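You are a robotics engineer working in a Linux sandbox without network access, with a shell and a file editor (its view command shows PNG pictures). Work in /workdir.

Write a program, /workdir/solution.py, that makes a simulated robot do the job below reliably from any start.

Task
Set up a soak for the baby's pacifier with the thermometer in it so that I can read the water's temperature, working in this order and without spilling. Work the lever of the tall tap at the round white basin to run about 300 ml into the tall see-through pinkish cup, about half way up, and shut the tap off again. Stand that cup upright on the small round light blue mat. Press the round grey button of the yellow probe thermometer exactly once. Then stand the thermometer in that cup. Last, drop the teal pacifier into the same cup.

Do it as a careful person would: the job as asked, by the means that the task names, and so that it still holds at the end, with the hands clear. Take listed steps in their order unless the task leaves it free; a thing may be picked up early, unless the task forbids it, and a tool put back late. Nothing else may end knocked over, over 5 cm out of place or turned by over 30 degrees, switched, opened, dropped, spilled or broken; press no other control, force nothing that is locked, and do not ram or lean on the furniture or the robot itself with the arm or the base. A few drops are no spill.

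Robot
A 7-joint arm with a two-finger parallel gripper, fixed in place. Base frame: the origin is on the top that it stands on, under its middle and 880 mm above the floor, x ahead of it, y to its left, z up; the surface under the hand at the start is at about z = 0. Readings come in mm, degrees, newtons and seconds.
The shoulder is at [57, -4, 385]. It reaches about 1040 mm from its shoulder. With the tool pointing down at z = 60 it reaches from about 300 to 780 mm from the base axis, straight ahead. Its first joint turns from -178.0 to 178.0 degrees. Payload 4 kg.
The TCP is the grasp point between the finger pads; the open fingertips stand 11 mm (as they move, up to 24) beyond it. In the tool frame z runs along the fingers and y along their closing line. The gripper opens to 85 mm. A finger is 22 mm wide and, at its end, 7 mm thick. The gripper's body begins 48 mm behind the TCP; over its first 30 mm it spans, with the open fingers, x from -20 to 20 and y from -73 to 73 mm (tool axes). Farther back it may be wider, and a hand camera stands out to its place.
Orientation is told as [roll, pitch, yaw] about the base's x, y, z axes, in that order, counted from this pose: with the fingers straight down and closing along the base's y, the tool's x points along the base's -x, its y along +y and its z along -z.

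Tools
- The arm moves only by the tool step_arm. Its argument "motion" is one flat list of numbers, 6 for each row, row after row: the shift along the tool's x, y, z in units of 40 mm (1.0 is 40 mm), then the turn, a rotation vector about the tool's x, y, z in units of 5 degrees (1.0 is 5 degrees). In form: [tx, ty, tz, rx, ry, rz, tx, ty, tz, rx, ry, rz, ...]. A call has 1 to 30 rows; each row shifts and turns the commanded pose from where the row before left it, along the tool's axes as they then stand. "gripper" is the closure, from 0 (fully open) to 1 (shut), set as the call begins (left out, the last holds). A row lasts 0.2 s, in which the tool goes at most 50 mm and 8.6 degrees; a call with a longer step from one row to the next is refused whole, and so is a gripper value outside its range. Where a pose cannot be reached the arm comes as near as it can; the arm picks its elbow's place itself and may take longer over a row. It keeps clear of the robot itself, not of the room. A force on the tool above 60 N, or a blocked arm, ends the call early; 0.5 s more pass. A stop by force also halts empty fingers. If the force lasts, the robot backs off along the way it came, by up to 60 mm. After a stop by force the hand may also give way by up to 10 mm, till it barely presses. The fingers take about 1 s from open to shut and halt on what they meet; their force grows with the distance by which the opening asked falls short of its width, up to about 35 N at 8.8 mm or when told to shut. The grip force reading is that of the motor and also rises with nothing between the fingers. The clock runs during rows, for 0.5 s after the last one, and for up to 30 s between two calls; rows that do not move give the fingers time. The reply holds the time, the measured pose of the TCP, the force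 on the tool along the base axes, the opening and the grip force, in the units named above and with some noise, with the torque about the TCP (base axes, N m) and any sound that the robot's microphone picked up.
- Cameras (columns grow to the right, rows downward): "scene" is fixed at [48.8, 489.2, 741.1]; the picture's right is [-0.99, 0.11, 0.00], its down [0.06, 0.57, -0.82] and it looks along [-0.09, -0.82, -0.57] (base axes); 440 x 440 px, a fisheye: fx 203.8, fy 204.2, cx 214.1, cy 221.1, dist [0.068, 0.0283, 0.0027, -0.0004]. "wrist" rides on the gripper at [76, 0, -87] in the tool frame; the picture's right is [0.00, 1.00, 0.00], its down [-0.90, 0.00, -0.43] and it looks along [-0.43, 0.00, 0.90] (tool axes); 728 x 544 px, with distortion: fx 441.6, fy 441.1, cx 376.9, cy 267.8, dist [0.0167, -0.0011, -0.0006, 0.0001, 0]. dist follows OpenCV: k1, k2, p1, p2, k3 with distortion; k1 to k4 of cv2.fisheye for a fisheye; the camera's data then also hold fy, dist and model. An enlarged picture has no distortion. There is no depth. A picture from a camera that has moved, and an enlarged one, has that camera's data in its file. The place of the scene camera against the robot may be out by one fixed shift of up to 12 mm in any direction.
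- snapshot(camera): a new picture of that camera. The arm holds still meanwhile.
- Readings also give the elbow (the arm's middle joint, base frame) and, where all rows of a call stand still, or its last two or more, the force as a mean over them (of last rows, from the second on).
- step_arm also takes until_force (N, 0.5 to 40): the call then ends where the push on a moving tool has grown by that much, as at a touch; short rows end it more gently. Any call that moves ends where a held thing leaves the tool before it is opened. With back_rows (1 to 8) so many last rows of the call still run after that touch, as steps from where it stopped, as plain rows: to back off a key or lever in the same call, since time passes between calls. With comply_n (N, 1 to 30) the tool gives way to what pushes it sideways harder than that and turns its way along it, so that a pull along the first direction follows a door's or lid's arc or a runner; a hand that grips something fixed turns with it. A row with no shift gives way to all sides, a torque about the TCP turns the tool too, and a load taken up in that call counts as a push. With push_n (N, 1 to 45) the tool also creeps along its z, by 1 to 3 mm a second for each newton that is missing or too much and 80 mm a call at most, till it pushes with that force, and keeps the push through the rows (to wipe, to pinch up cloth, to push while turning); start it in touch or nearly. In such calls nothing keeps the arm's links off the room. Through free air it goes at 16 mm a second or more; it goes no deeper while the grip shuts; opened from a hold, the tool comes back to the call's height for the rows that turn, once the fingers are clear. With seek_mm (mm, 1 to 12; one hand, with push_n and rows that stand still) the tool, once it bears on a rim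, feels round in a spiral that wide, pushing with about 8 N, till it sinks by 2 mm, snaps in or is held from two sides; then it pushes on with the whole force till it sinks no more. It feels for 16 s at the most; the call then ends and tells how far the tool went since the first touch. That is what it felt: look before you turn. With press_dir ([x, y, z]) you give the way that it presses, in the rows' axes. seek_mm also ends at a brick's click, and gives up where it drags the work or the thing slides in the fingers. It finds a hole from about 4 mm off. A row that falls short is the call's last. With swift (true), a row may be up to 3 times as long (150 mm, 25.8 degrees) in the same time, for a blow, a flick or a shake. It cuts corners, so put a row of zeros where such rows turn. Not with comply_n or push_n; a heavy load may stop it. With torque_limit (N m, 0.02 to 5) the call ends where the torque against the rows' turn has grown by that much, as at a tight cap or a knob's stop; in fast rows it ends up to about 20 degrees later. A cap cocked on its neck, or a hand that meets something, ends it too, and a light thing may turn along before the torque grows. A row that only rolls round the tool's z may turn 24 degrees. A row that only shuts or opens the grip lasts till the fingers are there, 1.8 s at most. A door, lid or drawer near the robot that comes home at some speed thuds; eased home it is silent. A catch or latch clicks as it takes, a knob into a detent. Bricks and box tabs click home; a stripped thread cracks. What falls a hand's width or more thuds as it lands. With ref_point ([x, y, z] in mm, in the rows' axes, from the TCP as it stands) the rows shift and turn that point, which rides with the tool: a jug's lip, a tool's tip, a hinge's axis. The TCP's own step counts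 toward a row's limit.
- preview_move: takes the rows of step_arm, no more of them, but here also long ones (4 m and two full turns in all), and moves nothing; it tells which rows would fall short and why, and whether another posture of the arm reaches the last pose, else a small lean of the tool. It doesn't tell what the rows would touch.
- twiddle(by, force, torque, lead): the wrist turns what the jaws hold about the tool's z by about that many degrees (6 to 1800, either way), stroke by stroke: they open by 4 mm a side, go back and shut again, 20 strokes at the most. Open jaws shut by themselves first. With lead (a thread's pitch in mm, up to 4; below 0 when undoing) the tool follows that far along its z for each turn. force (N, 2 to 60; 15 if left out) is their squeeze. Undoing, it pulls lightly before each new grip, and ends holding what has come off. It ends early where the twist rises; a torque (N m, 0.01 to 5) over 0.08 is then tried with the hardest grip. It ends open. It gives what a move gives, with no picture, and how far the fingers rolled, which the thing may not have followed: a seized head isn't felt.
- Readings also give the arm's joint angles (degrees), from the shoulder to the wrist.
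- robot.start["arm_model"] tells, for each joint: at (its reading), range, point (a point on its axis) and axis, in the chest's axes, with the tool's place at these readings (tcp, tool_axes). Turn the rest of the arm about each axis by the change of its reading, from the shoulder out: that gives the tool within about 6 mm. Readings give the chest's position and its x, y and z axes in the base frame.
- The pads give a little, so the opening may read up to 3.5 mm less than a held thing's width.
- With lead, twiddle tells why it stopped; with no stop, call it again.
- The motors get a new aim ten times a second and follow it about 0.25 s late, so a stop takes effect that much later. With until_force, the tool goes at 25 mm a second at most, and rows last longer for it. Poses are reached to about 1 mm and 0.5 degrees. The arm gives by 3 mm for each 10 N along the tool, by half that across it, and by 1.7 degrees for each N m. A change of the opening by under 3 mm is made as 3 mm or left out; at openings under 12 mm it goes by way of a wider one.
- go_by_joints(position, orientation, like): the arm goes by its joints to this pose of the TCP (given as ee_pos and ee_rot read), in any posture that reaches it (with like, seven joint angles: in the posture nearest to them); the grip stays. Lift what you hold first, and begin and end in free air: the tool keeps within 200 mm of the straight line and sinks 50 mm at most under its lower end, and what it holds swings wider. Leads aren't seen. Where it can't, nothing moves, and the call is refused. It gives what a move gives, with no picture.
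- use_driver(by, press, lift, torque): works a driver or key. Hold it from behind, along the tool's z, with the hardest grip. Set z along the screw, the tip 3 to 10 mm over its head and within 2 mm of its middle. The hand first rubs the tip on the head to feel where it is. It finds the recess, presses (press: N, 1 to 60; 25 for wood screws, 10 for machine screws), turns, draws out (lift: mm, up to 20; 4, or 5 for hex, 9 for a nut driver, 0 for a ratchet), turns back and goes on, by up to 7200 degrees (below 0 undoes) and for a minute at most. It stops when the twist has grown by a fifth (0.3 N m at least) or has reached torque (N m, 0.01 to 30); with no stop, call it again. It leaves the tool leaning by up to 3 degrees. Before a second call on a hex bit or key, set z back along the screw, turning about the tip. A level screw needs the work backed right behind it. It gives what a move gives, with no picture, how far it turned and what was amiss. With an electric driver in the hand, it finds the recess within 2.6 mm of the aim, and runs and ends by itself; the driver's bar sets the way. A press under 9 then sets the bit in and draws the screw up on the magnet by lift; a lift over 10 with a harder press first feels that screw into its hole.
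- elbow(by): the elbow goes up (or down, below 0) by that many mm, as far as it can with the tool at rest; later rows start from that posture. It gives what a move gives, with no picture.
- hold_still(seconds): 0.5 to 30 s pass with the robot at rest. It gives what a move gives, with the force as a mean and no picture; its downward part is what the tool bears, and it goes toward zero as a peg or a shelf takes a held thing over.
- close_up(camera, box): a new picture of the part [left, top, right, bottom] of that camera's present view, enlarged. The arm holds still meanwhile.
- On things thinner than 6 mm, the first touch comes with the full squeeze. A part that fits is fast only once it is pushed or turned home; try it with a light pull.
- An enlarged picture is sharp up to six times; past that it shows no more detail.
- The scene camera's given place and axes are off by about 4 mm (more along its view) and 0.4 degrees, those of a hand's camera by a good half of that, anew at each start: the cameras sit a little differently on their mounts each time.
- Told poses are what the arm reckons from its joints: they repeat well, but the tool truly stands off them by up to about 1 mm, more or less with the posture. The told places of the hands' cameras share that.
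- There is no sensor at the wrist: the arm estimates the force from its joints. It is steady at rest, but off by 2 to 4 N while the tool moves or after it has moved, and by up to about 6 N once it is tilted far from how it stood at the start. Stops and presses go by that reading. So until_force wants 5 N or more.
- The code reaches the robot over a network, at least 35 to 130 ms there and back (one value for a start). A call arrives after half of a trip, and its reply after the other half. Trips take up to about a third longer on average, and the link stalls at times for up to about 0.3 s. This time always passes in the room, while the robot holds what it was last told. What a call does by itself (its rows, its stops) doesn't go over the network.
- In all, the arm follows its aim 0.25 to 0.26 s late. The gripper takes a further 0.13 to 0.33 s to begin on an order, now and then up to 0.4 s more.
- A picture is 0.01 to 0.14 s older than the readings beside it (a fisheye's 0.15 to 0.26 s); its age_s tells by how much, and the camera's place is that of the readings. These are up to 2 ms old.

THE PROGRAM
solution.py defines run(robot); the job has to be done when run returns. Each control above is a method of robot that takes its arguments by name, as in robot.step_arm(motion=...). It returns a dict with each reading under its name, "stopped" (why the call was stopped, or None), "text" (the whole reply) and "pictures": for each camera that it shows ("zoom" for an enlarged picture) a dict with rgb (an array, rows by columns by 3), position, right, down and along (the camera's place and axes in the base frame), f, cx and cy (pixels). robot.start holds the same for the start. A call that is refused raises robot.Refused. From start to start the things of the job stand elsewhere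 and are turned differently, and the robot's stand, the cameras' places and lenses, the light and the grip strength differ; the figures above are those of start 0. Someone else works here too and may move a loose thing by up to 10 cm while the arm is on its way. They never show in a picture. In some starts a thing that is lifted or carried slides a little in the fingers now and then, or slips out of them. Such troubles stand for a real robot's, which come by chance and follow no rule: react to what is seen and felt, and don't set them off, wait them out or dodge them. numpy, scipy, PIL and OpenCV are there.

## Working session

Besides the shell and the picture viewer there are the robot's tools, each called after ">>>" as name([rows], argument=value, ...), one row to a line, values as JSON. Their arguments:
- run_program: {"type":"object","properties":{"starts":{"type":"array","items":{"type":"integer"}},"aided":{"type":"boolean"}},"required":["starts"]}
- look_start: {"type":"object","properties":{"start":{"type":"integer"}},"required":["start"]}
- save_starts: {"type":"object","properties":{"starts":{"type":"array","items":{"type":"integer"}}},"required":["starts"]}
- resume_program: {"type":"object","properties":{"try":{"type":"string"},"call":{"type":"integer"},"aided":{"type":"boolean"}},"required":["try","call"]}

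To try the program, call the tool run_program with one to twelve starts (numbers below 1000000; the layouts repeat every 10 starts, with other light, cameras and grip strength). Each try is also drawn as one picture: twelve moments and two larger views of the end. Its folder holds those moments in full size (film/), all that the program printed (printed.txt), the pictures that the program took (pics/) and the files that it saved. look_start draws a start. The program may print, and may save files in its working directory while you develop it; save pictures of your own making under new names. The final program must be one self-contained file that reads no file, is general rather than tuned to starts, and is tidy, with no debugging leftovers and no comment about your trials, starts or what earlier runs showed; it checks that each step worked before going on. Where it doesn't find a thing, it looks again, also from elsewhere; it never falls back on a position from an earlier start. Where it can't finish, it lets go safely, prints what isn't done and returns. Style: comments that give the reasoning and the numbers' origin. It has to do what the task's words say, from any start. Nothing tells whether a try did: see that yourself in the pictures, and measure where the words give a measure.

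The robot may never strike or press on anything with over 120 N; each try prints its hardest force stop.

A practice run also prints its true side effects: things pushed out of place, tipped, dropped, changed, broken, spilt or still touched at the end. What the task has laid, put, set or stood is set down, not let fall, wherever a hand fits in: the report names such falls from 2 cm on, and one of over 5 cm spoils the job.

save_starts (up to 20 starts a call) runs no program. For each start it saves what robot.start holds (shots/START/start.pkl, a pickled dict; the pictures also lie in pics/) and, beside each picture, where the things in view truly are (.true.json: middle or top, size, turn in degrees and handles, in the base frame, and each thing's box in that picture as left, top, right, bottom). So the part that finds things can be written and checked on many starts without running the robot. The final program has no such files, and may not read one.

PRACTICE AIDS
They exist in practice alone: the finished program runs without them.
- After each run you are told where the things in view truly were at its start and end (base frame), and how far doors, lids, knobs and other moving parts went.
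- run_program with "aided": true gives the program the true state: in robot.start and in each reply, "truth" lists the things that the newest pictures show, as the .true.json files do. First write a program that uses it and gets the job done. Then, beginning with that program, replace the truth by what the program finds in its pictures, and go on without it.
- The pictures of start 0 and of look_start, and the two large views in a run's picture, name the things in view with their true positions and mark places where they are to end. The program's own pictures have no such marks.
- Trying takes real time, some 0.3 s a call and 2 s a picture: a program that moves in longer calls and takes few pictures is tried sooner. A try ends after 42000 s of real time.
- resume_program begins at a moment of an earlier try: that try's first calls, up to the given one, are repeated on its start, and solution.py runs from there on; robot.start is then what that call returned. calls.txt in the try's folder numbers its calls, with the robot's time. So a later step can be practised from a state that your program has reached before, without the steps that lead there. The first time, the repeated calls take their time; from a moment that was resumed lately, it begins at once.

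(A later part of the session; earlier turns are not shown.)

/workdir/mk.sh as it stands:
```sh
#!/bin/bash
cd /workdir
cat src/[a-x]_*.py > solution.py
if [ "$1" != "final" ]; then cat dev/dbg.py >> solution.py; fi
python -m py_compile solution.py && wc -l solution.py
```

```bash
cd /workdir; cat src/b_arm.py
```

```text
# ---------------------------------------------------------------- the arm and its surroundings

NO_LOAD = np.zeros((0, 4))
UPPER_ARM, FOREARM = 420.8, 314.3  # between the joints' axes in the arm's model
STRETCH = UPPER_ARM + FOREARM


def tightness(gaps):
    """The cost of passing close to something: what was seen may be a few mm off."""
    return np.maximum(25 - gaps, 0) ** 2 / 10


def strain(stretch):
    """The cost of reaching far: with the elbow bent by under 40 degrees the shoulder sags and lags."""
    return np.maximum(stretch - STRETCH * np.cos(np.radians(40 / 2)), 0) / 3


class Kinematics:
    """The arm's model, for many postures (rows of seven joint angles) at once."""

    def __init__(self, start):
        model, chest = start["arm_model"], np.array(start["chest axes"]).T
        origin = np.array(start["chest position"])
        self.home = np.array(model["at"])
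        self.low, self.high = np.array(model["range"]).T
        self.points = np.array(model["point"]) @ chest.T + origin
        self.axes = np.array(model["axis"]) @ chest.T
        self.axes /= np.linalg.norm(self.axes, axis=1, keepdims=True)
        self.tcp = chest @ model["tcp"] + origin
        self.tool = Rotation.from_matrix(chest @ np.array(model["tool_axes"]).T).as_matrix()

    def forward(self, q):
        """TCP, tool axes, and a point and direction of each joint's axis."""
        angles = np.radians(q - self.home)
        rot, shift = np.tile(np.eye(3), (len(q), 1, 1)), np.zeros((len(q), 3))
        points, axes = [], []
        for point, axis, angle in zip(self.points, self.axes, angles.T):
            points.append(rot @ point + shift)
            axes.append(rot @ axis)
            rot = rot @ Rotation.from_rotvec(np.outer(angle, axis)).as_matrix()
            shift = points[-1] - rot @ point
        return rot @ self.tcp + shift, rot @ self.tool, np.stack(points, 1), np.stack(axes, 1)

    def solve(self, q, position, axes, steps, tidy=0.0):
        """Move postures to a pose by the least joint motion, which is also what step_arm does.

        `tidy` draws the spare freedom toward an elbow on top and a wrist in mid range.
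        Returns the postures and whether each arrived, 2 degrees inside the joints' ranges.
        """
        arm = 300.0  # weighs a shift against a turn
        for step in range(steps + 1):
            tcp, tool, points, joints = self.forward(q)
            twist = Rotation.from_matrix(axes @ tool.transpose(0, 2, 1)).as_rotvec()
            error = np.hstack([(position - tcp) / arm, twist])
            if step == steps:
                return q, np.linalg.norm(error, axis=1) < 0.006
            moves = np.concatenate([np.cross(joints, tcp[:, None] - points) / arm, joints], 2)
            inverse = moves @ np.linalg.inv(moves.transpose(0, 2, 1) @ moves + 1e-3 * np.eye(6))
            change = np.degrees(inverse @ error[..., None])[..., 0]
            if step < steps - 6:
                pull = -tidy * (q * [0, 0, 1, 0, 0.3, 0, 0.3])[..., None]
                change += (pull - inverse @ (moves.transpose(0, 2, 1) @ pull))[..., 0]
            change /= np.maximum(1, np.abs(change).max(axis=1, keepdims=True) / 20)
            q = np.clip(q + change, self.low + 2, self.high - 2)

    def spheres(self, q, hand):
        """Centres (postures x spheres x 3) and radii that cover the hand and the arm's links."""
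        tcp, tool, points, _ = self.forward(q)
        centres = [tcp[:, None] + hand[:, :3] @ tool.transpose(0, 2, 1)]
        radii = [hand[:, 3]]
        for inner, outer, count, radius in ((5, 6, 5, 46), (3, 5, 7, 49), (2, 3, 4, 56)):
            share = np.linspace(0, 0.85, count)[:, None]
            centres.append(points[:, [inner]] * (1 - share) + points[:, [outer]] * share)
            radii.append(np.full(count, radius))
        return np.concatenate(centres, 1), np.concatenate(radii)


class Room:
    """What the arm has to keep clear of: the counter, the wall, and named clouds of points."""

    FAR = 60.0  # gaps wider than this all count the same
    LOW = 42.0  # false matches on flat things reach about this high

    def __init__(self):
        self.basin, self.clouds = None, {}
        self.edges = np.zeros((0, 3))  # what stereo has shown of the things on the counter
        self.floor = 260.0             # till then, the hand stays above any bottle or toothbrush

    def set(self, name, points):
        self.clouds[name] = cKDTree(points)

    def forget(self, name):
        self.clouds.pop(name, None)

    def set_basin(self, basin):
        self.basin = basin
        self.set("basin", basin.to_base(lathe(BASIN_PROFILE)))
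        line = polyline([p for corners, _ in TAP_TUBES for p in corners], 6.0)
        radius = np.where(line[:, 2] < 170, 20.0, 11.0)[:, None]
        self.set("tap", basin.to_base(np.vstack(
            [line + radius * d for d in np.vstack([np.eye(3), -np.eye(3)])])))
        self.set("lever", basin.to_base(polyline([LEVER_PIVOT, LEVER_PIVOT + LEVER_PIN], 6)))

    def add_edges(self, points):
        """Take in edge points, without those of basin, tap, wall and robot, whose shape is known."""
        local = self.basin.from_base(points)
        new = ((level_distance(local, [0, 0, 0]) > BASIN_R + 12) & (local[:, 1] > WALL_Y + 20)
               & (level_distance(local, LEVER_PIVOT + [25, 0, 0]) > 50)
               & (box_distance(points * [1, 1, 0], ROBOT_FOOT) > 15))
        self.keep_edges(np.vstack([self.edges, points[new]]))

    def set_thing(self, name, points):
        """One of the job's things is kept track of by name, so its edges are not clutter."""
        self.set(name, points)
        own = ((cKDTree(points[:, :2]).query(self.edges[:, :2])[0] < 14)
               & (self.edges[:, 2] < max(1.3 * points[:, 2].max(), self.LOW)))
        self.keep_edges(self.edges[~own])

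    def forget_low_edges(self, place):
        self.keep_edges(self.edges[(level_distance(self.edges, place) > 120) | (self.edges[:, 2] > self.LOW)])

    def keep_edges(self, points):
        """Keep the highest edge in each 5 mm square, and count all under it as solid."""
        points = points[np.argsort(-points[:, 2])]
        self.edges = points[np.unique(np.round(points[:, :2] / 5), axis=0, return_index=True)[1]]
        solid = np.vstack([self.edges - depth * UP for depth in range(0, 280, 8)])
        self.set("clutter", solid[solid[:, 2] > 0])

    def crowded(self, place):
        """Whether something higher than the fingers are long stands within a hand's width of a place."""
        return np.any((level_distance(self.edges, place) < 150) & (self.edges[:, 2] > 60))

    def highest_near(self, places, radius):
        """For each place, the top of what stands within `radius`. The tap is passed under, not over."""
        points = np.vstack([tree.data for name, tree in self.clouds.items() if name not in ("tap", "lever")])
        return np.array([points[level_distance(points, p) < radius, 2].max(initial=0) for p in places])

    def hides(self, place, eyes, ignore):
        """For each eye, whether something reaches into its view of the 25 mm round a place."""
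        shares = np.linspace(0.3, 0.8, 10)
        return self.gaps(place + shares[:, None] * (eyes[:, None] - place), 5 + 25 * (1 - shares), ignore) < 0

    def gaps(self, centres, radii, ignore=()):
        """The narrowest gap between the spheres and anything else, for each posture."""
        gap = centres[..., 2] - (-np.inf if "counter" in ignore else self.floor)
        if self.basin is not None:
            local = self.basin.from_base(centres)
            gap = np.minimum(gap, np.minimum(local[..., 1] - WALL_Y, box_distance(local, SHELVES)))
        for name, tree in self.clouds.items():
            if name not in ignore:
                reach = self.FAR + radii.max()
                gap = np.minimum(gap, tree.query(centres, distance_upper_bound=reach)[0])
        return np.minimum((gap - radii).min(axis=1), self.FAR)


class Arm:
    """Moves the arm, and keeps its newest readings."""

    def __init__(self, robot, room):
        self.robot, self.room = robot, room
        self.model = Kinematics(robot.start)
        self.random = np.random.default_rng(0)
        self.load = NO_LOAD  # spheres round what the hand holds, in the tool frame
        self.entry = None  # the pose in free air at which the last swing ended
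        self.goal = None  # the last pose of the way that was chosen last
        self.failed_goals = []
        self.camera_shift = np.zeros(3)
        self.take(robot.start)
        self.way_back = [self.joints]  # the postures of the last route, backward

    def take(self, reply):
        self.reply = reply
        self.position = np.array(reply["ee_pos"], float)
        self.axes = Rotation.from_euler("xyz", reply["ee_rot"], degrees=True).as_matrix() @ TOOL_DOWN
        self.joints = np.array(reply["joint angles"], float)
        self.opening = reply["width"]
        return reply

    def look(self):
        return View(self.robot.snapshot(camera="wrist")["pictures"]["wrist"], self)

    def grip(self, opening):
        self.take(self.robot.step_arm(motion=[0.0] * 12, gripper=1 - opening / FULL_OPENING))

    def follow(self, poses, start=None, **options):
        """One row for each pose, counted from `start` or from here. Returns why it stopped, or None."""
        rows, (p, axes) = [], start or (self.position, self.axes)
        for next_p, next_axes in poses:
            rows.append([*axes.T @ (next_p - p) / 40,
                         *Rotation.from_matrix(axes.T @ next_axes).as_rotvec(degrees=True) / 5])
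            p, axes = next_p, next_axes
        for first in range(0, len(rows), 30):
            reply = self.take(self.robot.step_arm(motion=np.ravel(rows[first:first + 30]).tolist(), **options))
            if reply["stopped"]:
                return reply["stopped"]
        return None

    def steps_along(self, way, speed, smooth):
        """Poses 0.2 s apart on straight lines through a way's poses; if `smooth`, slow at start and end."""
        points = np.array([self.position] + [p for p, _ in way])
        turns = Rotation.from_matrix([self.axes] + [axes for _, axes in way])
        # A degree of turn counts as 6 mm, so that both limits of a row are met at about 240 mm/s.
        lengths = np.maximum(np.linalg.norm(np.diff(points, axis=0), axis=1),
                             6 * np.degrees((turns[1:] * turns[:-1].inv()).magnitude()))
        marks = np.r_[0, np.cumsum(np.maximum(lengths, 0.01))]
        count = int(marks[-1] * (np.pi / 2 if smooth else 1) / (0.2 * speed)) + 1
        shares = np.arange(1, count + 1) / count
        steps = marks[-1] * ((1 - np.cos(np.pi * shares)) / 2 if smooth else shares)
        return list(zip(interp1d(marks, points, axis=0)(steps), Slerp(marks, turns)(steps).as_matrix()))

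    def glide(self, way, speed):
        """A move through a way's poses that has to arrive."""
        stopped = self.follow(self.steps_along(way, speed, smooth=True))
        if stopped or np.linalg.norm(self.position - way[-1][0]) > 12:
            raise Failed(f"the arm did not get to {np.round(way[-1][0])} ({stopped or 'out of reach'})")

    def move(self, position, axes=None, speed=200.0):
        self.glide([(position, self.axes if axes is None else axes)], speed)

    def feel(self, position, axes=None, speed=25.0, force=6.0):
        """A slow straight move that ends at a touch. Returns whether it touched."""
        poses = self.steps_along([(position, self.axes if axes is None else axes)], speed, smooth=False)
        return self.follow(poses, until_force=force) is not None

    def hand(self, opening=None, load=None):
        return np.vstack([hand_spheres(self.opening if opening is None else opening),
                          self.load if load is None else load])

    def gaps(self, q, ignore=(), **hand):
        hand = self.hand(**hand)
        centres, radii = self.model.spheres(q, hand)
        # The robot's foot and its column, 55 mm round the first joint, are in the hand's way only.
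        near, first_joint = centres[:, :len(hand)], self.model.points[0]
        column = box_distance(near, [at_height(first_joint, z) for z in (0, self.model.points[1][2])]) - 55
        own = (np.minimum(column, box_distance(near, ROBOT_FOOT)) - hand[:, 3]).min(axis=1)
        return np.minimum(own, self.room.gaps(centres, radii, ignore))

    def trace(self, q, ways):
        """Postures along straight moves through each way's poses, and which ways can be done."""
        postures, done = [q], np.ones(len(q), bool)
        for leg in range(len(ways[0])):
            p0, axes0 = self.model.forward(q)[:2]
            p1, axes1 = (np.array([way[leg][k] for way in ways]) for k in (0, 1))
            twist = Rotation.from_matrix(axes1 @ axes0.transpose(0, 2, 1)).as_rotvec()
            count = int(max(np.linalg.norm(p1 - p0, axis=1).max() / 25, np.abs(twist).max() / 0.1)) + 1
            for s in np.arange(1, count + 1) / count:
                axes = Rotation.from_rotvec(s * twist).as_matrix() @ axes0
                q, arrived = self.model.solve(q, p0 + s * (p1 - p0), axes, 5)
                postures.append(q)
                done &= arrived
        return np.stack(postures, 1), done

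    def doubt(self, ways):
        """The cost of ending like a way that has failed: within 60 mm and 45 degrees of it."""
        places, turns = np.array([way[-1][0] for way in ways]), Rotation.from_matrix([way[-1][1] for way in ways])
        cost = np.zeros(len(ways))
        for place, axes in self.failed_goals:
            angles = np.degrees((turns * Rotation.from_matrix(axes).inv()).magnitude())
            cost += np.maximum(45 - angles, 0) * (np.linalg.norm(places - place, axis=1) < 60)
        return cost

    def shortlist(self, ways, costs, gap, ignore=(), **hand):
        """Numbers of the most promising ways, judged quickly by hand and forearm with the elbow on top."""
        hand, model = self.hand(**hand), self.model
        p, axes = (np.array([[pose[k] for pose in way] for way in ways]) for k in (0, 1))
        wrist = p + axes @ model.tool.T @ (model.points[5] - model.tcp)
        stretch = np.linalg.norm(model.points[1] - wrist, axis=2, keepdims=True)
        inward = (model.points[1] - wrist) / stretch
        upward = (UP - inward * inward[..., 2:]) / np.sqrt(1 - inward[..., 2:] ** 2)
        cosine = np.clip((FOREARM ** 2 + stretch ** 2 - UPPER_ARM ** 2) / (2 * FOREARM * stretch), -1, 1)
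        to_elbow = cosine * inward + np.sqrt(1 - cosine ** 2) * upward
        forearm = wrist[:, :, None] + to_elbow[:, :, None] * np.arange(0, 250, 50)[:, None]
        centres = np.concatenate([p[:, :, None] + hand[:, :3] @ np.swapaxes(axes, -1, -2), forearm], axis=2)
        radii = np.tile(np.r_[hand[:, 3], np.full(5, 42)], p.shape[1])
        gaps = self.room.gaps(centres.reshape(len(ways), -1, 3), radii, ignore)
        stretch = stretch.max(axis=(1, 2))
        cost = np.array(costs) + tightness(gaps) + strain(stretch)
        return [i for i in np.argsort(cost) if gaps[i] > gap - 3 and stretch[i] < STRETCH + 5][:120]

    def postures_for(self, ways, numbers):
        """Distinct postures at the first poses of the ways with these numbers, and each one's number."""
        # Seeds: elbow on top with the wrist rolled to either side, and the present posture.
        wrists = ((0, 30, 0), (0, 30, 120), (0, 30, -120), (80, -30, 60), (-80, -30, -60))
        seeds = np.array([[[azimuth_of(ways[i][0][0]), 45, 0, 95, *wrist] for wrist in wrists] + [self.joints]
                          for i in numbers]).reshape(-1, 7)
        index = np.repeat(numbers, len(wrists) + 1)
        p, axes = (np.array([ways[i][0][k] for i in index]) for k in (0, 1))
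        q, arrived = self.model.solve(seeds, p, axes, 40, tidy=0.2)
        # The elbow stays on top and ahead, away from the shelves and from the camera's pole.
        arrived &= (q[:, 1] > -3) & (np.abs(q[:, 2]) < 45)
        _, distinct = np.unique(np.c_[index, np.round(q / 15)][arrived], axis=0, return_index=True)
        return q[arrived][distinct], index[arrived][distinct]

    def rank(self, q, index, ways, costs, gap=3.0, **check):
        """Of postures and their ways (lists of poses), those in reach and clear, the best first."""
        if len(q):
            postures, done = self.trace(q, [ways[i] for i in index])
            postures, index = postures[done], index[done]
        if not len(index):
            return []
        gaps = self.gaps(postures.reshape(-1, 7), **check).reshape(len(index), -1).min(axis=1)
        spare = np.minimum(postures - self.model.low, self.model.high - postures).min(axis=(1, 2))
        # A point of cost stands for about 10 degrees of joint travel. An untwisted arm is
        # preferred, as it leaves room for the straight moves that follow.
        stretch = STRETCH * np.cos(np.radians(postures[..., 3].min(axis=1) / 2))
        cost = (np.array(costs)[index] + tightness(gaps) + strain(stretch) + np.maximum(12 - spare, 0)
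                + np.abs(postures[:, 0] - self.joints).max(axis=1) / 10
                + np.abs(postures[:, 0, [2, 4]]).sum(axis=1) / 15)
        return [(index[i], postures[i, 0]) for i in np.argsort(cost) if gaps[i] >= gap]

    def route(self, start, goal):
        """Postures that lead on to `goal` by clear straight lines in joint space, or None."""
        ends = np.array([start, goal])
        end_points, end_gaps = self.model.forward(ends)[0], self.gaps(ends)

        def clear(q):
            # The gap may be as narrow as it is at either end, but has to widen from there to 30.
            away = np.linalg.norm(self.model.forward(q)[0][:, None] - end_points, axis=2)
            return self.gaps(q) >= np.minimum((end_gaps - 4 + away / 10).min(axis=1), 30)

        def leg_clear(a, b):  # steps of 2 degrees are 25 mm at the hand
            return clear(np.linspace(a, b, int(np.abs(b - a).max() / 2) + 2)).all()

        if leg_clear(*ends):
            return [goal]
        for spread in (10, 20, 35):
            share = self.random.uniform(0.1, 0.9, (60, 1))
            vias = start + share * (goal - start) + self.random.normal(0, spread, (60, 7))
            vias[:, 1] -= spread  # a more upright upper arm lifts the hand
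            vias = np.clip(vias, self.model.low + 5, self.model.high - 5)
            vias = vias[clear(vias) & (vias[:, 1] > -3)]
            for via in sorted(vias, key=lambda via: np.linalg.norm(via - ends, axis=1).sum()):
                if leg_clear(start, via) and leg_clear(via, goal):
                    return [via, goal]
        return None

    def route_by_way_back(self, goal):
        """From a tight corner, the one way out may be the one by which the arm came in."""
        gaps = self.gaps(polyline([self.joints] + self.way_back, 2))
        onward = gaps.min() > min(gaps[0] - 4, 10) and self.route(self.way_back[-1], goal)
        return self.way_back + onward if onward else None

    def swing(self, goal):
        """Go to a posture along the straight line in joint space.

        go_by_joints takes no arc that sinks 50 mm or bulges 200 mm, and with a load it refuses
        some others too. All of those go in two halves.
        """
        tcp, axes = self.model.forward(np.linspace(self.joints, goal, 9))[:2]
        bulge = np.linalg.norm(tcp - np.linspace(tcp[0], tcp[-1], 9), axis=1).max()
        if bulge < 150 and tcp[:, 2].min() > min(tcp[0, 2], tcp[-1, 2]) - 35:
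            angles = Rotation.from_matrix(axes[-1] @ TOOL_DOWN).as_euler("xyz", degrees=True)
            try:
                self.take(self.robot.go_by_joints(
                    position=tcp[-1].tolist(), orientation=angles.tolist(), like=goal.tolist()))
            except self.robot.Refused:
                if np.abs(goal - self.joints).max() < 12:
                    raise
            else:
                if self.reply["stopped"]:
                    raise Failed(f"the arm was stopped on its way ({self.reply['stopped']})")
                return
        self.swing((self.joints + goal) / 2)
        self.swing(goal)

    def free_air_near(self, q, gap, **check):
        """A posture with room to swing in, one straight and clear move from `q`: upward and maybe aside."""
        if self.gaps(q[None])[0] >= 35:
            return q
        p, axes = (part[0] for part in self.model.forward(q[None])[:2])
        sideways = np.vstack([np.zeros(3)] + [d * heading(np.arange(0, 360, 45)) for d in (25, 60, 120)])
        offsets = np.vstack([sideways + height * UP for height in (50, 100, 150)])
        postures, done = self.trace(np.tile(q, (len(offsets), 1)), [[(p + o, axes)] for o in offsets])
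        gaps = self.gaps(postures.reshape(-1, 7), **check).reshape(len(offsets), -1).min(axis=1)
        cost = tightness(gaps) + tightness(self.gaps(postures[:, -1]) - 8) + np.linalg.norm(offsets, axis=1) / 50
        cost[~done | (gaps < gap)] = np.inf
        return postures[np.argmin(cost), -1] if np.isfinite(cost.min()) else q

    def reach(self, ways, costs, purpose, gap=3.0, **check):
        """Go to the first pose of the best way that can be got to, and return that way's number."""
        opening = self.opening if len(self.load) else check.get("opening", self.opening)
        if opening < self.opening - 3:  # the hand travels as narrow as it can
            self.grip(opening)
        costs = costs + self.doubt(ways)
        numbers = self.shortlist(ways, costs, min(gap, 3), **check)
        ranked = self.rank(*self.postures_for(ways, numbers), ways, costs, gap, **check) if numbers else []
        for number, posture in ranked[:8]:
            entry = self.free_air_near(posture, min(gap, 3), **check)
            route = self.route(self.joints, entry) or self.route_by_way_back(entry)
            if route is None:
                continue
            self.goal, self.way_back = ways[number][-1], route[-2::-1] + [self.joints]
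            try:
                for goal in route:
                    self.swing(goal)
            except self.robot.Refused:
                continue
            self.entry = self.position, self.axes
            if opening > self.opening + 3:
                self.grip(opening)
            if np.linalg.norm(self.position - ways[number][0][0]) > 3 and self.feel(*ways[number][0], force=10):
                self.move(*self.entry)
                raise Failed(f"the hand met something on its way to {purpose}")
            return number
        raise NoWay(f"the arm has no clear way to {purpose}")

    def choose(self, ways, costs, purpose, **check):
        """The best way that straight moves can follow from here. These keep a held cup upright."""
        postures = np.tile(self.joints, (len(ways), 1))
        ranked = self.rank(postures, np.arange(len(ways)), ways, costs + self.doubt(ways), **check)
        if not ranked:
            raise NoWay(f"the arm has no clear way to {purpose}")
        self.goal = ways[ranked[0][0]][-1]
        return ways[ranked[0][0]]

    def aim(self, target, distance, slant=10.0, azimuth=None, offsets=((0, 0, 0),)):
        """Point the camera at `target`, about as asked. Returns the poses for the offsets."""
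        azimuth = azimuth_of(target) if azimuth is None else azimuth
        changes = list(itertools.product((0, -20, 20, -45, 45), (0, 12, -12, 25, -25, -36),
                                         (0, 60, 130)))
        poses = [camera_pose(target, azimuth + a, slant + s, distance + d) for a, s, d in changes]
        ways = [[(p + offset, axes) for offset in offsets] for p, axes in poses]
        costs = [abs(a) / 4 + abs(s) / 1.5 + d / 6 for a, s, d in changes]
        opening = self.opening if len(self.load) else FULL_OPENING  # open fingers hide the least
        return ways[self.reach(ways, costs, f"look at {np.round(target)}", gap=20, opening=opening)]

    def look_at(self, target, distance, slant=10.0, azimuth=None):
        self.aim(target, distance, slant, azimuth)
        return self.look()

    def look_from_above(self, target, distance, azimuths, spread):
        """Pictures from over a target: one from `spread` toward each azimuth, or for None from the middle."""
        offsets = [np.zeros(3) if a is None else spread * heading(a) for a in azimuths]
        views = []
        for pose in self.aim(target, distance, offsets=offsets):
            if views:
                self.move(*pose)
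            views.append(self.look())
        return views
```

```bash
cd /workdir; cat src/d_find.py
```

```text
# ---------------------------------------------------------------- finding things
# Each finder gives a score of up to 1: the share of the thing's outline that the picture bears out.
# Those that search the counter may keep `near` a place; those that start from colour patches need not.

# `angle` is the azimuth of the thing's long way. One that has fallen on its side has a `roll` about that.
Sighting = namedtuple("Sighting", "place score angle roll", defaults=[0.0, 0.0])
ROUND = heading(np.arange(0, 360, 7.5))


def best_of(sightings):
    return max(sightings, key=lambda sighting: sighting.score, default=Sighting(np.zeros(3), 0.0))


def contrast(view, image, points, outward, width, full):
    """Mean over an outline of how much `image` is higher inside it; `full` is a clear step."""
    inside, outside = (view.sample(image, points + side * width * outward) for side in (-1, 1))
    return np.nan_to_num(np.tanh((inside - outside) / full)).mean(axis=-1)


def climb(score, start, spans):
    """Best parameters near `start`: a grid round the best so far, finer in each round.

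    The first span is a length. Outlines are probed half that wide, and 1.5 mm at the last.
    """
    best, spans = np.array(start, float), np.array(spans, float)
    grid = np.array(list(itertools.product((0, -0.5, 0.5, -1, 1), repeat=len(best))))
    while True:
        trials = best + grid * spans
        scores = score(trials, max(spans[0] / 2, 1.5))
        best = trials[np.argmax(scores)]
        if spans[0] < 0.6:
            return best, scores.max()
        spans *= 0.6


def search(view, score, step, near=None):
    """Best place (x, y) on the counter for a round thing, anywhere in reach or `near` a point."""
    middle, half = (np.zeros(2), 1100) if near is None else (near[:2], 140)
    ticks = np.arange(-half, half, step)
    places = middle + np.stack(np.meshgrid(ticks, ticks), -1).reshape(-1, 2)
    pixels = view.project(raised(places, 0)[:, 0])
    places = places[np.all((pixels > 0) & (pixels < view.size), axis=1)
                    & (level_distance(places, middle) < half)]
    if not len(places):
        return middle, 0.0
    scores = np.concatenate([score(part, step) for part in np.array_split(places, len(places) // 4000 + 1)])
    fits = []
    for _ in range(3):
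        fits.append(climb(score, places[np.argmax(scores)], [step, step]))
        scores[level_distance(places, fits[-1][0]) < 40] = -1
    return max(fits, key=lambda fit: fit[1])


def raised(places, z):
    """Rows of (x, y, ...) as points at a height, shaped to have an outline added."""
    return np.c_[places[:, :2], np.full(len(places), z)][:, None]


def camera_shift(views, arm):
    """How far the camera sits from its told place (tool frame), by where the open fingers show.

    The last view is from the arm's present pose. The brightest of all leaves only the fingers dark.
    """
    dark = -np.fmax.reduce([view.unmasked for view in views])
    half, tip = arm.opening / 2, finger_reach(arm.opening)
    edges = [((8.3, half + 1.5, tip), (8.3, half + 6, tip), (0.8, 0, 0.6)),  # from, to, outward
             ((6, half, tip), (-7, half, tip), (0, -1, 0)),
             ((-11.3, half, tip - 5), (-11.3, half, tip - 30), (0, -1, 0))]
    points = np.vstack([np.linspace(a, b, 10) for a, b, _ in edges])
    outward = np.repeat([edge[2] for edge in edges], 10, axis=0)
    points, outward = (np.vstack([v, v * [1, -1, 1]]) for v in (points, outward))

    def score(shifts, width):
        seen = arm.position + (points - shifts[:, None]) @ arm.axes.T
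        return contrast(views[-1], dark, seen, outward @ arm.axes.T, width / 3, 1.0)

    return climb(score, np.zeros(3), [6, 6, 6])


def find_drain(view):
    """The drain: a dark disc on a plain white floor, with the basin's rim round it."""
    light = blur(view.light, 1.5)

    def score(places, width):
        middle = raised(places, DRAIN_HEIGHT)
        dark = contrast(view, -light, middle + DRAIN_R * ROUND[::2], ROUND[::2], max(width, 3), 0.25)
        floor = view.sample(light, middle + np.vstack([r * ROUND[::2] for r in (32, 48)]))
        plain = np.nan_to_num(np.exp(-floor.std(axis=1) / 0.15))
        return dark * plain

    place, strength = search(view, score, 7)
    rim = [view.sample(light, at_height(place, BASIN_HEIGHT) + (BASIN_R + d) * ROUND) for d in (-8, 0, 8)]
    marked = np.mean(np.ptp(rim, axis=0) > 0.05)
    return Sighting(at_height(place, 0), strength * min(1.0, 2 * marked))


def tube_score(view, middle, along, radius, width, sides=(-1, 1)):
    """Outline of tubes of brushed nickel, which is darker and yellower than wall and basin.

    Of a tube that runs upward, side 1 is the right one.
    """
    right = np.cross(middle - view.eye, along)
    right /= np.linalg.norm(right, axis=-1, keepdims=True)
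    return np.mean([contrast(view, view.metal, middle + radius * side * right, side * right, width, 0.3)
                    for side in sides], axis=0)


def tap_score(view, frames, width):
    """How well the tap above the basin's rim fits, for rows of the basin's (x, y, azimuth)."""
    rods = TAP_TUBES[1:] + [(LEVER_PIVOT + np.outer([0.3, 0.95], LEVER_PIN), LEVER_R)]
    lines = [polyline(corners, 10.0) for corners, _ in rods]
    radii = np.vstack([np.full((len(line), 1), rod[1]) for line, rod in zip(lines, rods)])
    along = np.vstack([np.gradient(line, axis=0) for line in lines])
    axes = Rotation.from_euler("z", frames[:, 2:], degrees=True).as_matrix().transpose(0, 2, 1)
    return tube_score(view, raised(frames, 0) + np.vstack(lines) @ axes, along @ axes, radii, width)


def fit_basin(views, start, spans):
    """The basin's frame, from the drain and the tap."""
    def score(frames, width):
        drain = raised(frames, DRAIN_HEIGHT) + DRAIN_R * ROUND
        return np.mean([0.7 * tap_score(v, frames, width)
                        + 0.3 * contrast(v, -v.light, drain, ROUND, width, 0.3) for v in views], axis=0)

    frame, strength = climb(score, start, spans)
    return Basin(*frame), strength


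def find_basin(view, drain):
    """Try the tap on all sides of the drain, then fit the whole."""
    frames = np.c_[np.tile(drain[:2], (360, 1)), np.arange(-180, 180)]
    return fit_basin([view], frames[np.argmax(tap_score(view, frames, 6))], [8, 8, 2])


def find_lever(view, basin):
    """Pivot and angle of a lever that is about shut.

    The pin's left edge may lie in front of the riser, so only its right edge counts, and the
    riser only from where it shows above the pin.
    """
    riser, riser_r = basin.to_base(np.linspace((0, -250, 205), (0, -250, 275), 12)), TAP_TUBES[1][1]

    def score(rows, width):  # rows hold a shift away from the wall, and the angle
        shift = rows[:, None, :1] * basin.axes[:, 1]
        pins = Rotation.from_euler("x", -rows[:, 1:], degrees=True).apply(LEVER_PIN)[:, None] @ basin.axes.T
        pin = basin.to_base(LEVER_PIVOT) + shift + np.linspace(0.35, 0.92, 12)[:, None] * pins
        return (tube_score(view, riser + shift, UP, riser_r, width)
                + tube_score(view, pin, pins, LEVER_R, width, sides=[1])) / 2

    rows = np.array(list(itertools.product(np.arange(-10, 11, 2.0), np.arange(-2, 7, 2.0))))
    (shift, angle), strength = climb(score, rows[np.argmax(score(rows, 3))], [3, 3])
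    return Sighting(basin.to_base(LEVER_PIVOT + [0, shift, 0]), strength, angle)


def cup_outline(view, feet):
    """The cup's silhouette: its foot where the wall faces the camera, elsewhere its rim."""
    foot = feet + CUP_FOOT_R * ROUND
    normal = ROUND - UP * (CUP_RIM_R - CUP_FOOT_R) / CUP_HEIGHT
    facing = np.sum(normal * (view.eye - foot), axis=-1, keepdims=True) > 0
    return np.where(facing, foot, feet + CUP_RIM_R * ROUND + CUP_HEIGHT * UP)


def pinkness(view):
    """The cup tints what is behind it pink by 0.05 to 0.15; the room's other pink things have 0.3.

    Teal and yellow are levelled off, so that they do not pass for the cup's surround.
    """
    return np.maximum(blur(view.red + view.blue, 1.5), -0.04) + 0 * view.light


def find_cup(view, near=None):
    """Middle of the upright cup's foot, on the counter or as high as `near`."""
    pink, foot_z = pinkness(view), 0.0 if near is None else near[2]

    def score(places, width):
        feet = raised(places, foot_z)
        too_pink = (view.sample(pink, feet + lathe([(25, 10), (30, 120)], 40)) > 0.21).mean(axis=1)
        return contrast(view, pink, cup_outline(view, feet), ROUND, max(width, 4), 0.04) - too_pink

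    place, strength = search(view, score, 8, near)
    return Sighting(at_height(place, foot_z), strength)


def pale_teal(view):
    """Near 1 for the mat's light blue-green, which is paler than the teal things."""
    return np.exp(-((view.red + 0.33) / 0.22) ** 2)


def find_mat(view, near=None):
    """Middle of the bare mat's top."""
    colour = pale_teal(view)

    def score(places, width):
        middle = raised(places, MAT_HEIGHT)
        filled = np.nan_to_num(view.sample(colour, middle + 20 * ROUND[::4])).mean(axis=1)
        return filled * contrast(view, colour, middle + MAT_R * ROUND, ROUND, width, 0.3)

    place, strength = search(view, score, 8, near)
    return Sighting(at_height(place, MAT_HEIGHT), strength)


def find_mat_under(view, foot):
    """Middle of the mat under or beside the cup, by the third or more of its edge that still shows."""
    colour = pale_teal(view)
    cv2.fillConvexPoly(colour, cv2.convexHull(np.int32(view.project(foot + CUP_POINTS))), np.nan)

    def score(places, width):
        middle = raised(places, MAT_HEIGHT)
        shown = np.isfinite(view.sample(colour, middle + (MAT_R - width) * ROUND)).mean(axis=1)
        return contrast(view, colour, middle + MAT_R * ROUND, ROUND, width, 0.3) / np.maximum(shown, 1 / 3)

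    place, strength = search(view, score, 4, foot)
    return Sighting(at_height(place, MAT_HEIGHT), strength)


def blobs(view, mask, z, smallest, largest):
    """The mask's patches of a given area (mm2), each as its pixels' points on the level z."""
    labels, _ = ndimage.label(mask)
    for number, box in enumerate(ndimage.find_objects(labels), 1):
        rows, columns = np.nonzero(labels[box] == number)
        points = view.on_plane(np.c_[columns + box[1].start, rows + box[0].start], z)
        depth = (points - view.eye) @ view.axes[:, 2]
        area = np.sum((depth / view.lens[0, 0]) ** 2 * depth / (view.eye[2] - z))
        if smallest < area < largest:
            yield points


def thermometer_score(view, origins, axes, roll, width):
    """How well the thermometer fits, for rows of its middle and its level axes (along, across, up)."""
    def place(points):
        return origins[:, None] + np.asarray(points, float) @ axes.transpose(0, 2, 1)

    rolled = turn([1, 0, 0], roll)
    _, wide, high = np.abs(rolled @ [0, BODY_HALF_WIDTH, BODY_HALF_THICKNESS])
    # The body's outline, but for where the display lies across it. Its edges are rounded by 2 mm.
    side = [((u, v * wide, 0), (0, v, 0)) for u in (-80, -72, -64, -56, -48, -17, -10) for v in (-1, 1)]
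    side += [((u, v * wide, 0), (d, 0, 0)) for u, d in zip(BODY_ENDS, (-1, 1)) for v in (-0.65, -0.35, 0.35, 0.65)]
    points, outward = place([s[0] for s in side]), place([s[1] for s in side]) - origins[:, None]
    facing = np.sum(outward * (view.eye - points), axis=-1, keepdims=True) > 0
    body = contrast(view, view.yellow, points + np.where(facing, -1, 1) * (high - 2) * UP, outward, width, 0.2)
    outward = ROUND[::4] @ rolled.T @ axes.transpose(0, 2, 1)
    edge = place([rolled @ (BUTTON - 2 * UP)]) + BUTTON_R * outward
    button = contrast(view, -view.yellow, edge, outward, min(width, 3), 0.2)
    rod = place([(u, 0, 0) for u in range(5, 80, 8)])
    probe = np.minimum(*(contrast(view, -view.light, rod + 3 * across, across, 3, 0.2)
                         for across in (axes[:, None, :, 1], -axes[:, None, :, 1])))
    return 0.7 * body + 0.2 * button + 0.1 * probe


def fit_thermometer(view, patch, roll):
    """The thermometer at a yellow patch, which is its whole body or the longer part up to the display."""
    height = BODY_HALF_WIDTH if roll else BODY_HALF_THICKNESS

    def score(rows, width):  # rows hold the middle of the body, which the pictures fix best, and the angle
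        axes = Rotation.from_euler("z", rows[:, 2:], degrees=True).as_matrix()
        origins = raised(rows, height)[:, 0] - np.mean(BODY_ENDS) * axes[..., 0]
        return thermometer_score(view, origins, axes, roll, width)

    rows = np.array([[*(patch + shift * heading(a))[:2], a] for a in range(0, 360, 10) for shift in (0, 9, 18)])
    fit = climb(score, rows[np.argmax(score(rows, 5))], [8, 8, 8])
    # Where the button does not show, only the thin probe tells the ends apart, and only in a close fit.
    row, strength = max(fit, climb(score, fit[0] + [0, 0, 180], [4, 4, 4]), key=lambda fit: fit[1])
    return Sighting(at_height(row, height) - np.mean(BODY_ENDS) * heading(row[2]), strength, row[2], roll)


def find_thermometer(view, near=None):
    """The lying thermometer's middle, and the azimuth toward its tip."""
    # The body is 0.6 yellow, but only 0.17 where a lamp glares on it.
    patches = [patch for least in (0.35, 0.12) for patch in blobs(view, view.yellow > least, 12, 400, 3500)]
    return best_of(fit_thermometer(view, patch.mean(axis=0), roll) for patch in patches for roll in (0, 90, -90))


def thermometer_face(view, middles, axes, width=0.0):
    """What a picture shows on and round the thermometer's upper face: 1 for yellow, else 0."""
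    face = np.array(list(itertools.product(np.arange(-95, 5, 1.5), np.arange(-19.5, 20, 1.5), [6.0])))
    yellow = blur(np.clip(view.yellow / 0.6, 0, 1), 1 + 2 * width) + 0 * view.light
    return view.sample(yellow, middles[:, None] + face @ axes.transpose(0, 2, 1))


def fit_held_thermometer(first, first_pose, view, pose):
    """The held thermometer's pose (middle, axes) near `pose`, by its looks in a first picture.

    Between the pads it can only slide in their plane and turn about the closing line.
    """
    middle, axes = pose

    def poses(rows):  # shifts along it and out of its display, and a turn about the grip
        turned = axes @ Rotation.from_euler("y", rows[:, 2:], degrees=True).as_matrix()
        return middle + rows[:, :2] @ axes[:, ::2].T + GRIP_AT * (axes - turned)[..., 0], turned

    def score(rows, width):
        looks = thermometer_face(first, first_pose[0][None], first_pose[1][None], width - 1.5)
        unlike = np.ma.masked_invalid(thermometer_face(view, *poses(rows), width - 1.5) - looks) ** 2
        return 1 - unlike.mean(axis=1).filled(1) / np.nanvar(looks)

    row, strength = max((climb(score, [0, 0, angle], [10, 8, 10]) for angle in (0, -20, 20)),
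                        key=lambda fit: fit[1])
    middles, turned = poses(row[None])
    return (middles[0], turned[0]), strength


def shield_angle(view, middle):
    """The azimuth of the long way of the pacifier's oval shield, whose outline the teat partly hides."""
    def score(rows, width):
        axes = Rotation.from_euler("z", -rows[:, 2:], degrees=True).as_matrix()
        outline = raised(rows, SHIELD_HEIGHT) + SHIELD_RADII * ROUND @ axes
        return contrast(view, -view.red, outline, ROUND @ axes, width, 0.2)

    fits = [climb(score, [*middle[:2], angle], [6, 6, 30]) for angle in (0, 60, 120)]
    return max(fits, key=lambda fit: fit[1])[0][2]


def find_pacifier(view, near=None):
    """The teat's bulb: a round cream patch over the teal shield, or beside it if the pacifier has fallen over."""
    teal = blur(view.red, 1.0) + 0 * view.light < -0.45
    cream = (blur(view.blue, 1.0) < -0.16) & (view.red > -0.1)
    shields = [patch.mean(axis=0) for patch in blobs(view, teal, SHIELD_RADII[1], 20, 1400)
               if np.ptp(patch, axis=0).max() < 55]

    def score(places, width):
        return contrast(view, -view.blue, raised(places, BULB_HEIGHT) + BULB_R * ROUND, ROUND, 4, 0.15)

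    fits = []
    for patch in blobs(view, cream, BULB_HEIGHT, 70, 700):
        standing = patch.mean(axis=0)
        place, roundness = climb(score, standing[:2], [4, 4])
        lying = view.on_plane(view.project(at_height(place, BULB_HEIGHT)), BULB_R)
        beside = [shield for shield in shields if level_distance(shield, lying) < BULB_HEIGHT + 6]
        # The thermometer is twice as yellow as the bulb, and the jewellery is much darker.
        blue, light = (view.sample(image, at_height(place, BULB_HEIGHT) + BULB_R / 2 * ROUND).mean()
                       for image in (view.blue, view.light))
        if not (beside and blue > -0.4 and light > -1.4):
            continue
        # The teat hides a third of the shield that it stands on.
        if np.mean(view.sample(np.float32(teal), at_height(place, SHIELD_HEIGHT) + 11 * ROUND) > 0.5) > 0.3:
            fits.append(Sighting(standing, roundness, shield_angle(view, standing)))
        else:
            fits.append(Sighting(lying, roundness, azimuth_of(np.mean(beside, axis=0) - lying) - 90, 90))
    return best_of(fits)


def water_level(view, foot):
    """Height of the water above the cup's foot: its surface is a disc darker and bluer than the cup."""
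    wet = -blur(view.red, 1.0) * 3 - view.light
    aside = heading(azimuth_of(foot - view.eye) + 90)

    def score(rows, width):  # rows hold the level, and a shift aside for a cup that leans a little
        radii = cup_radius(rows[:, :1, None]) - CUP_WALL
        return contrast(view, wet, foot + rows[:, None] @ [UP, aside] + radii * ROUND, ROUND, width, 0.3)

    rows = np.array(list(itertools.product(np.arange(CUP_FLOOR, CUP_HEIGHT), (-4, 0, 4))))
    (level, _), strength = climb(score, rows[np.argmax(score(rows, 2.5))], [3, 3])
    return level, strength


def display_is_lit(view, thermometer):
    """The digits glow cyan on a black field; they cover about a quarter of it."""
    field = DISPLAY + np.array(list(itertools.product(np.arange(-7, 7, 0.5), np.arange(-15, 15, 0.5), [0])))
    points = thermometer.place + field @ turn(UP, thermometer.angle).T
    return np.mean((view.sample(view.red, points) < -0.15) & (view.sample(view.light, points) > -0.9)) > 0.04


def body_yellow(view):
    return view.yellow > 0.35


def shield_teal(view):
    """Broad patches only, and no bright ones: the thermometer's digits have this hue too."""
    return ndimage.binary_opening((view.red < -0.4) & (view.light < -0.3), np.ones((5, 5)))


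def teat_cream(view):
    """Broad patches only: the fringe of a yellow thing has this hue too. The floor is redder."""
    return ndimage.binary_opening((view.blue < -0.1) & (view.blue > -0.4) & (view.red < 0.14), np.ones((5, 5)))


def coloured_lumps(views, colour, foot, heights):
    """Lumps of points in and round the cup, 4 mm apart, that have a colour in every one of the views."""
    ticks = np.arange(-88, 89, 4.0)
    points = foot + np.stack(np.meshgrid(ticks, ticks, np.arange(*heights, 4.0)), axis=-1)
    shown = np.all([view.sample(np.float32(colour(view)), points) > 0.5 for view in views], axis=0)
    labels, count = ndimage.label(ndimage.binary_dilation(shown, iterations=2))  # bridges the display
    return [points[shown & (labels == number)] for number in range(1, count + 1)]
```

```bash
cd /workdir; ./mk.sh final; tail -5 solution.py; grep -n "open(\|dbg\|log.txt" solution.py; cp solution.py /tmp/final_040.py
```

```text
1866 solution.py
            steps, troubles = steps[1:], 0
        except Exception as trouble:  # whatever it is, the hand has to be freed and the tap shut
            print(f"Trying to {steps[0][0]}: {trouble}.")
            troubles += 1
    print("Not done: " + "; ".join(what for what, _ in steps) + "." if steps else "All done.")
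```

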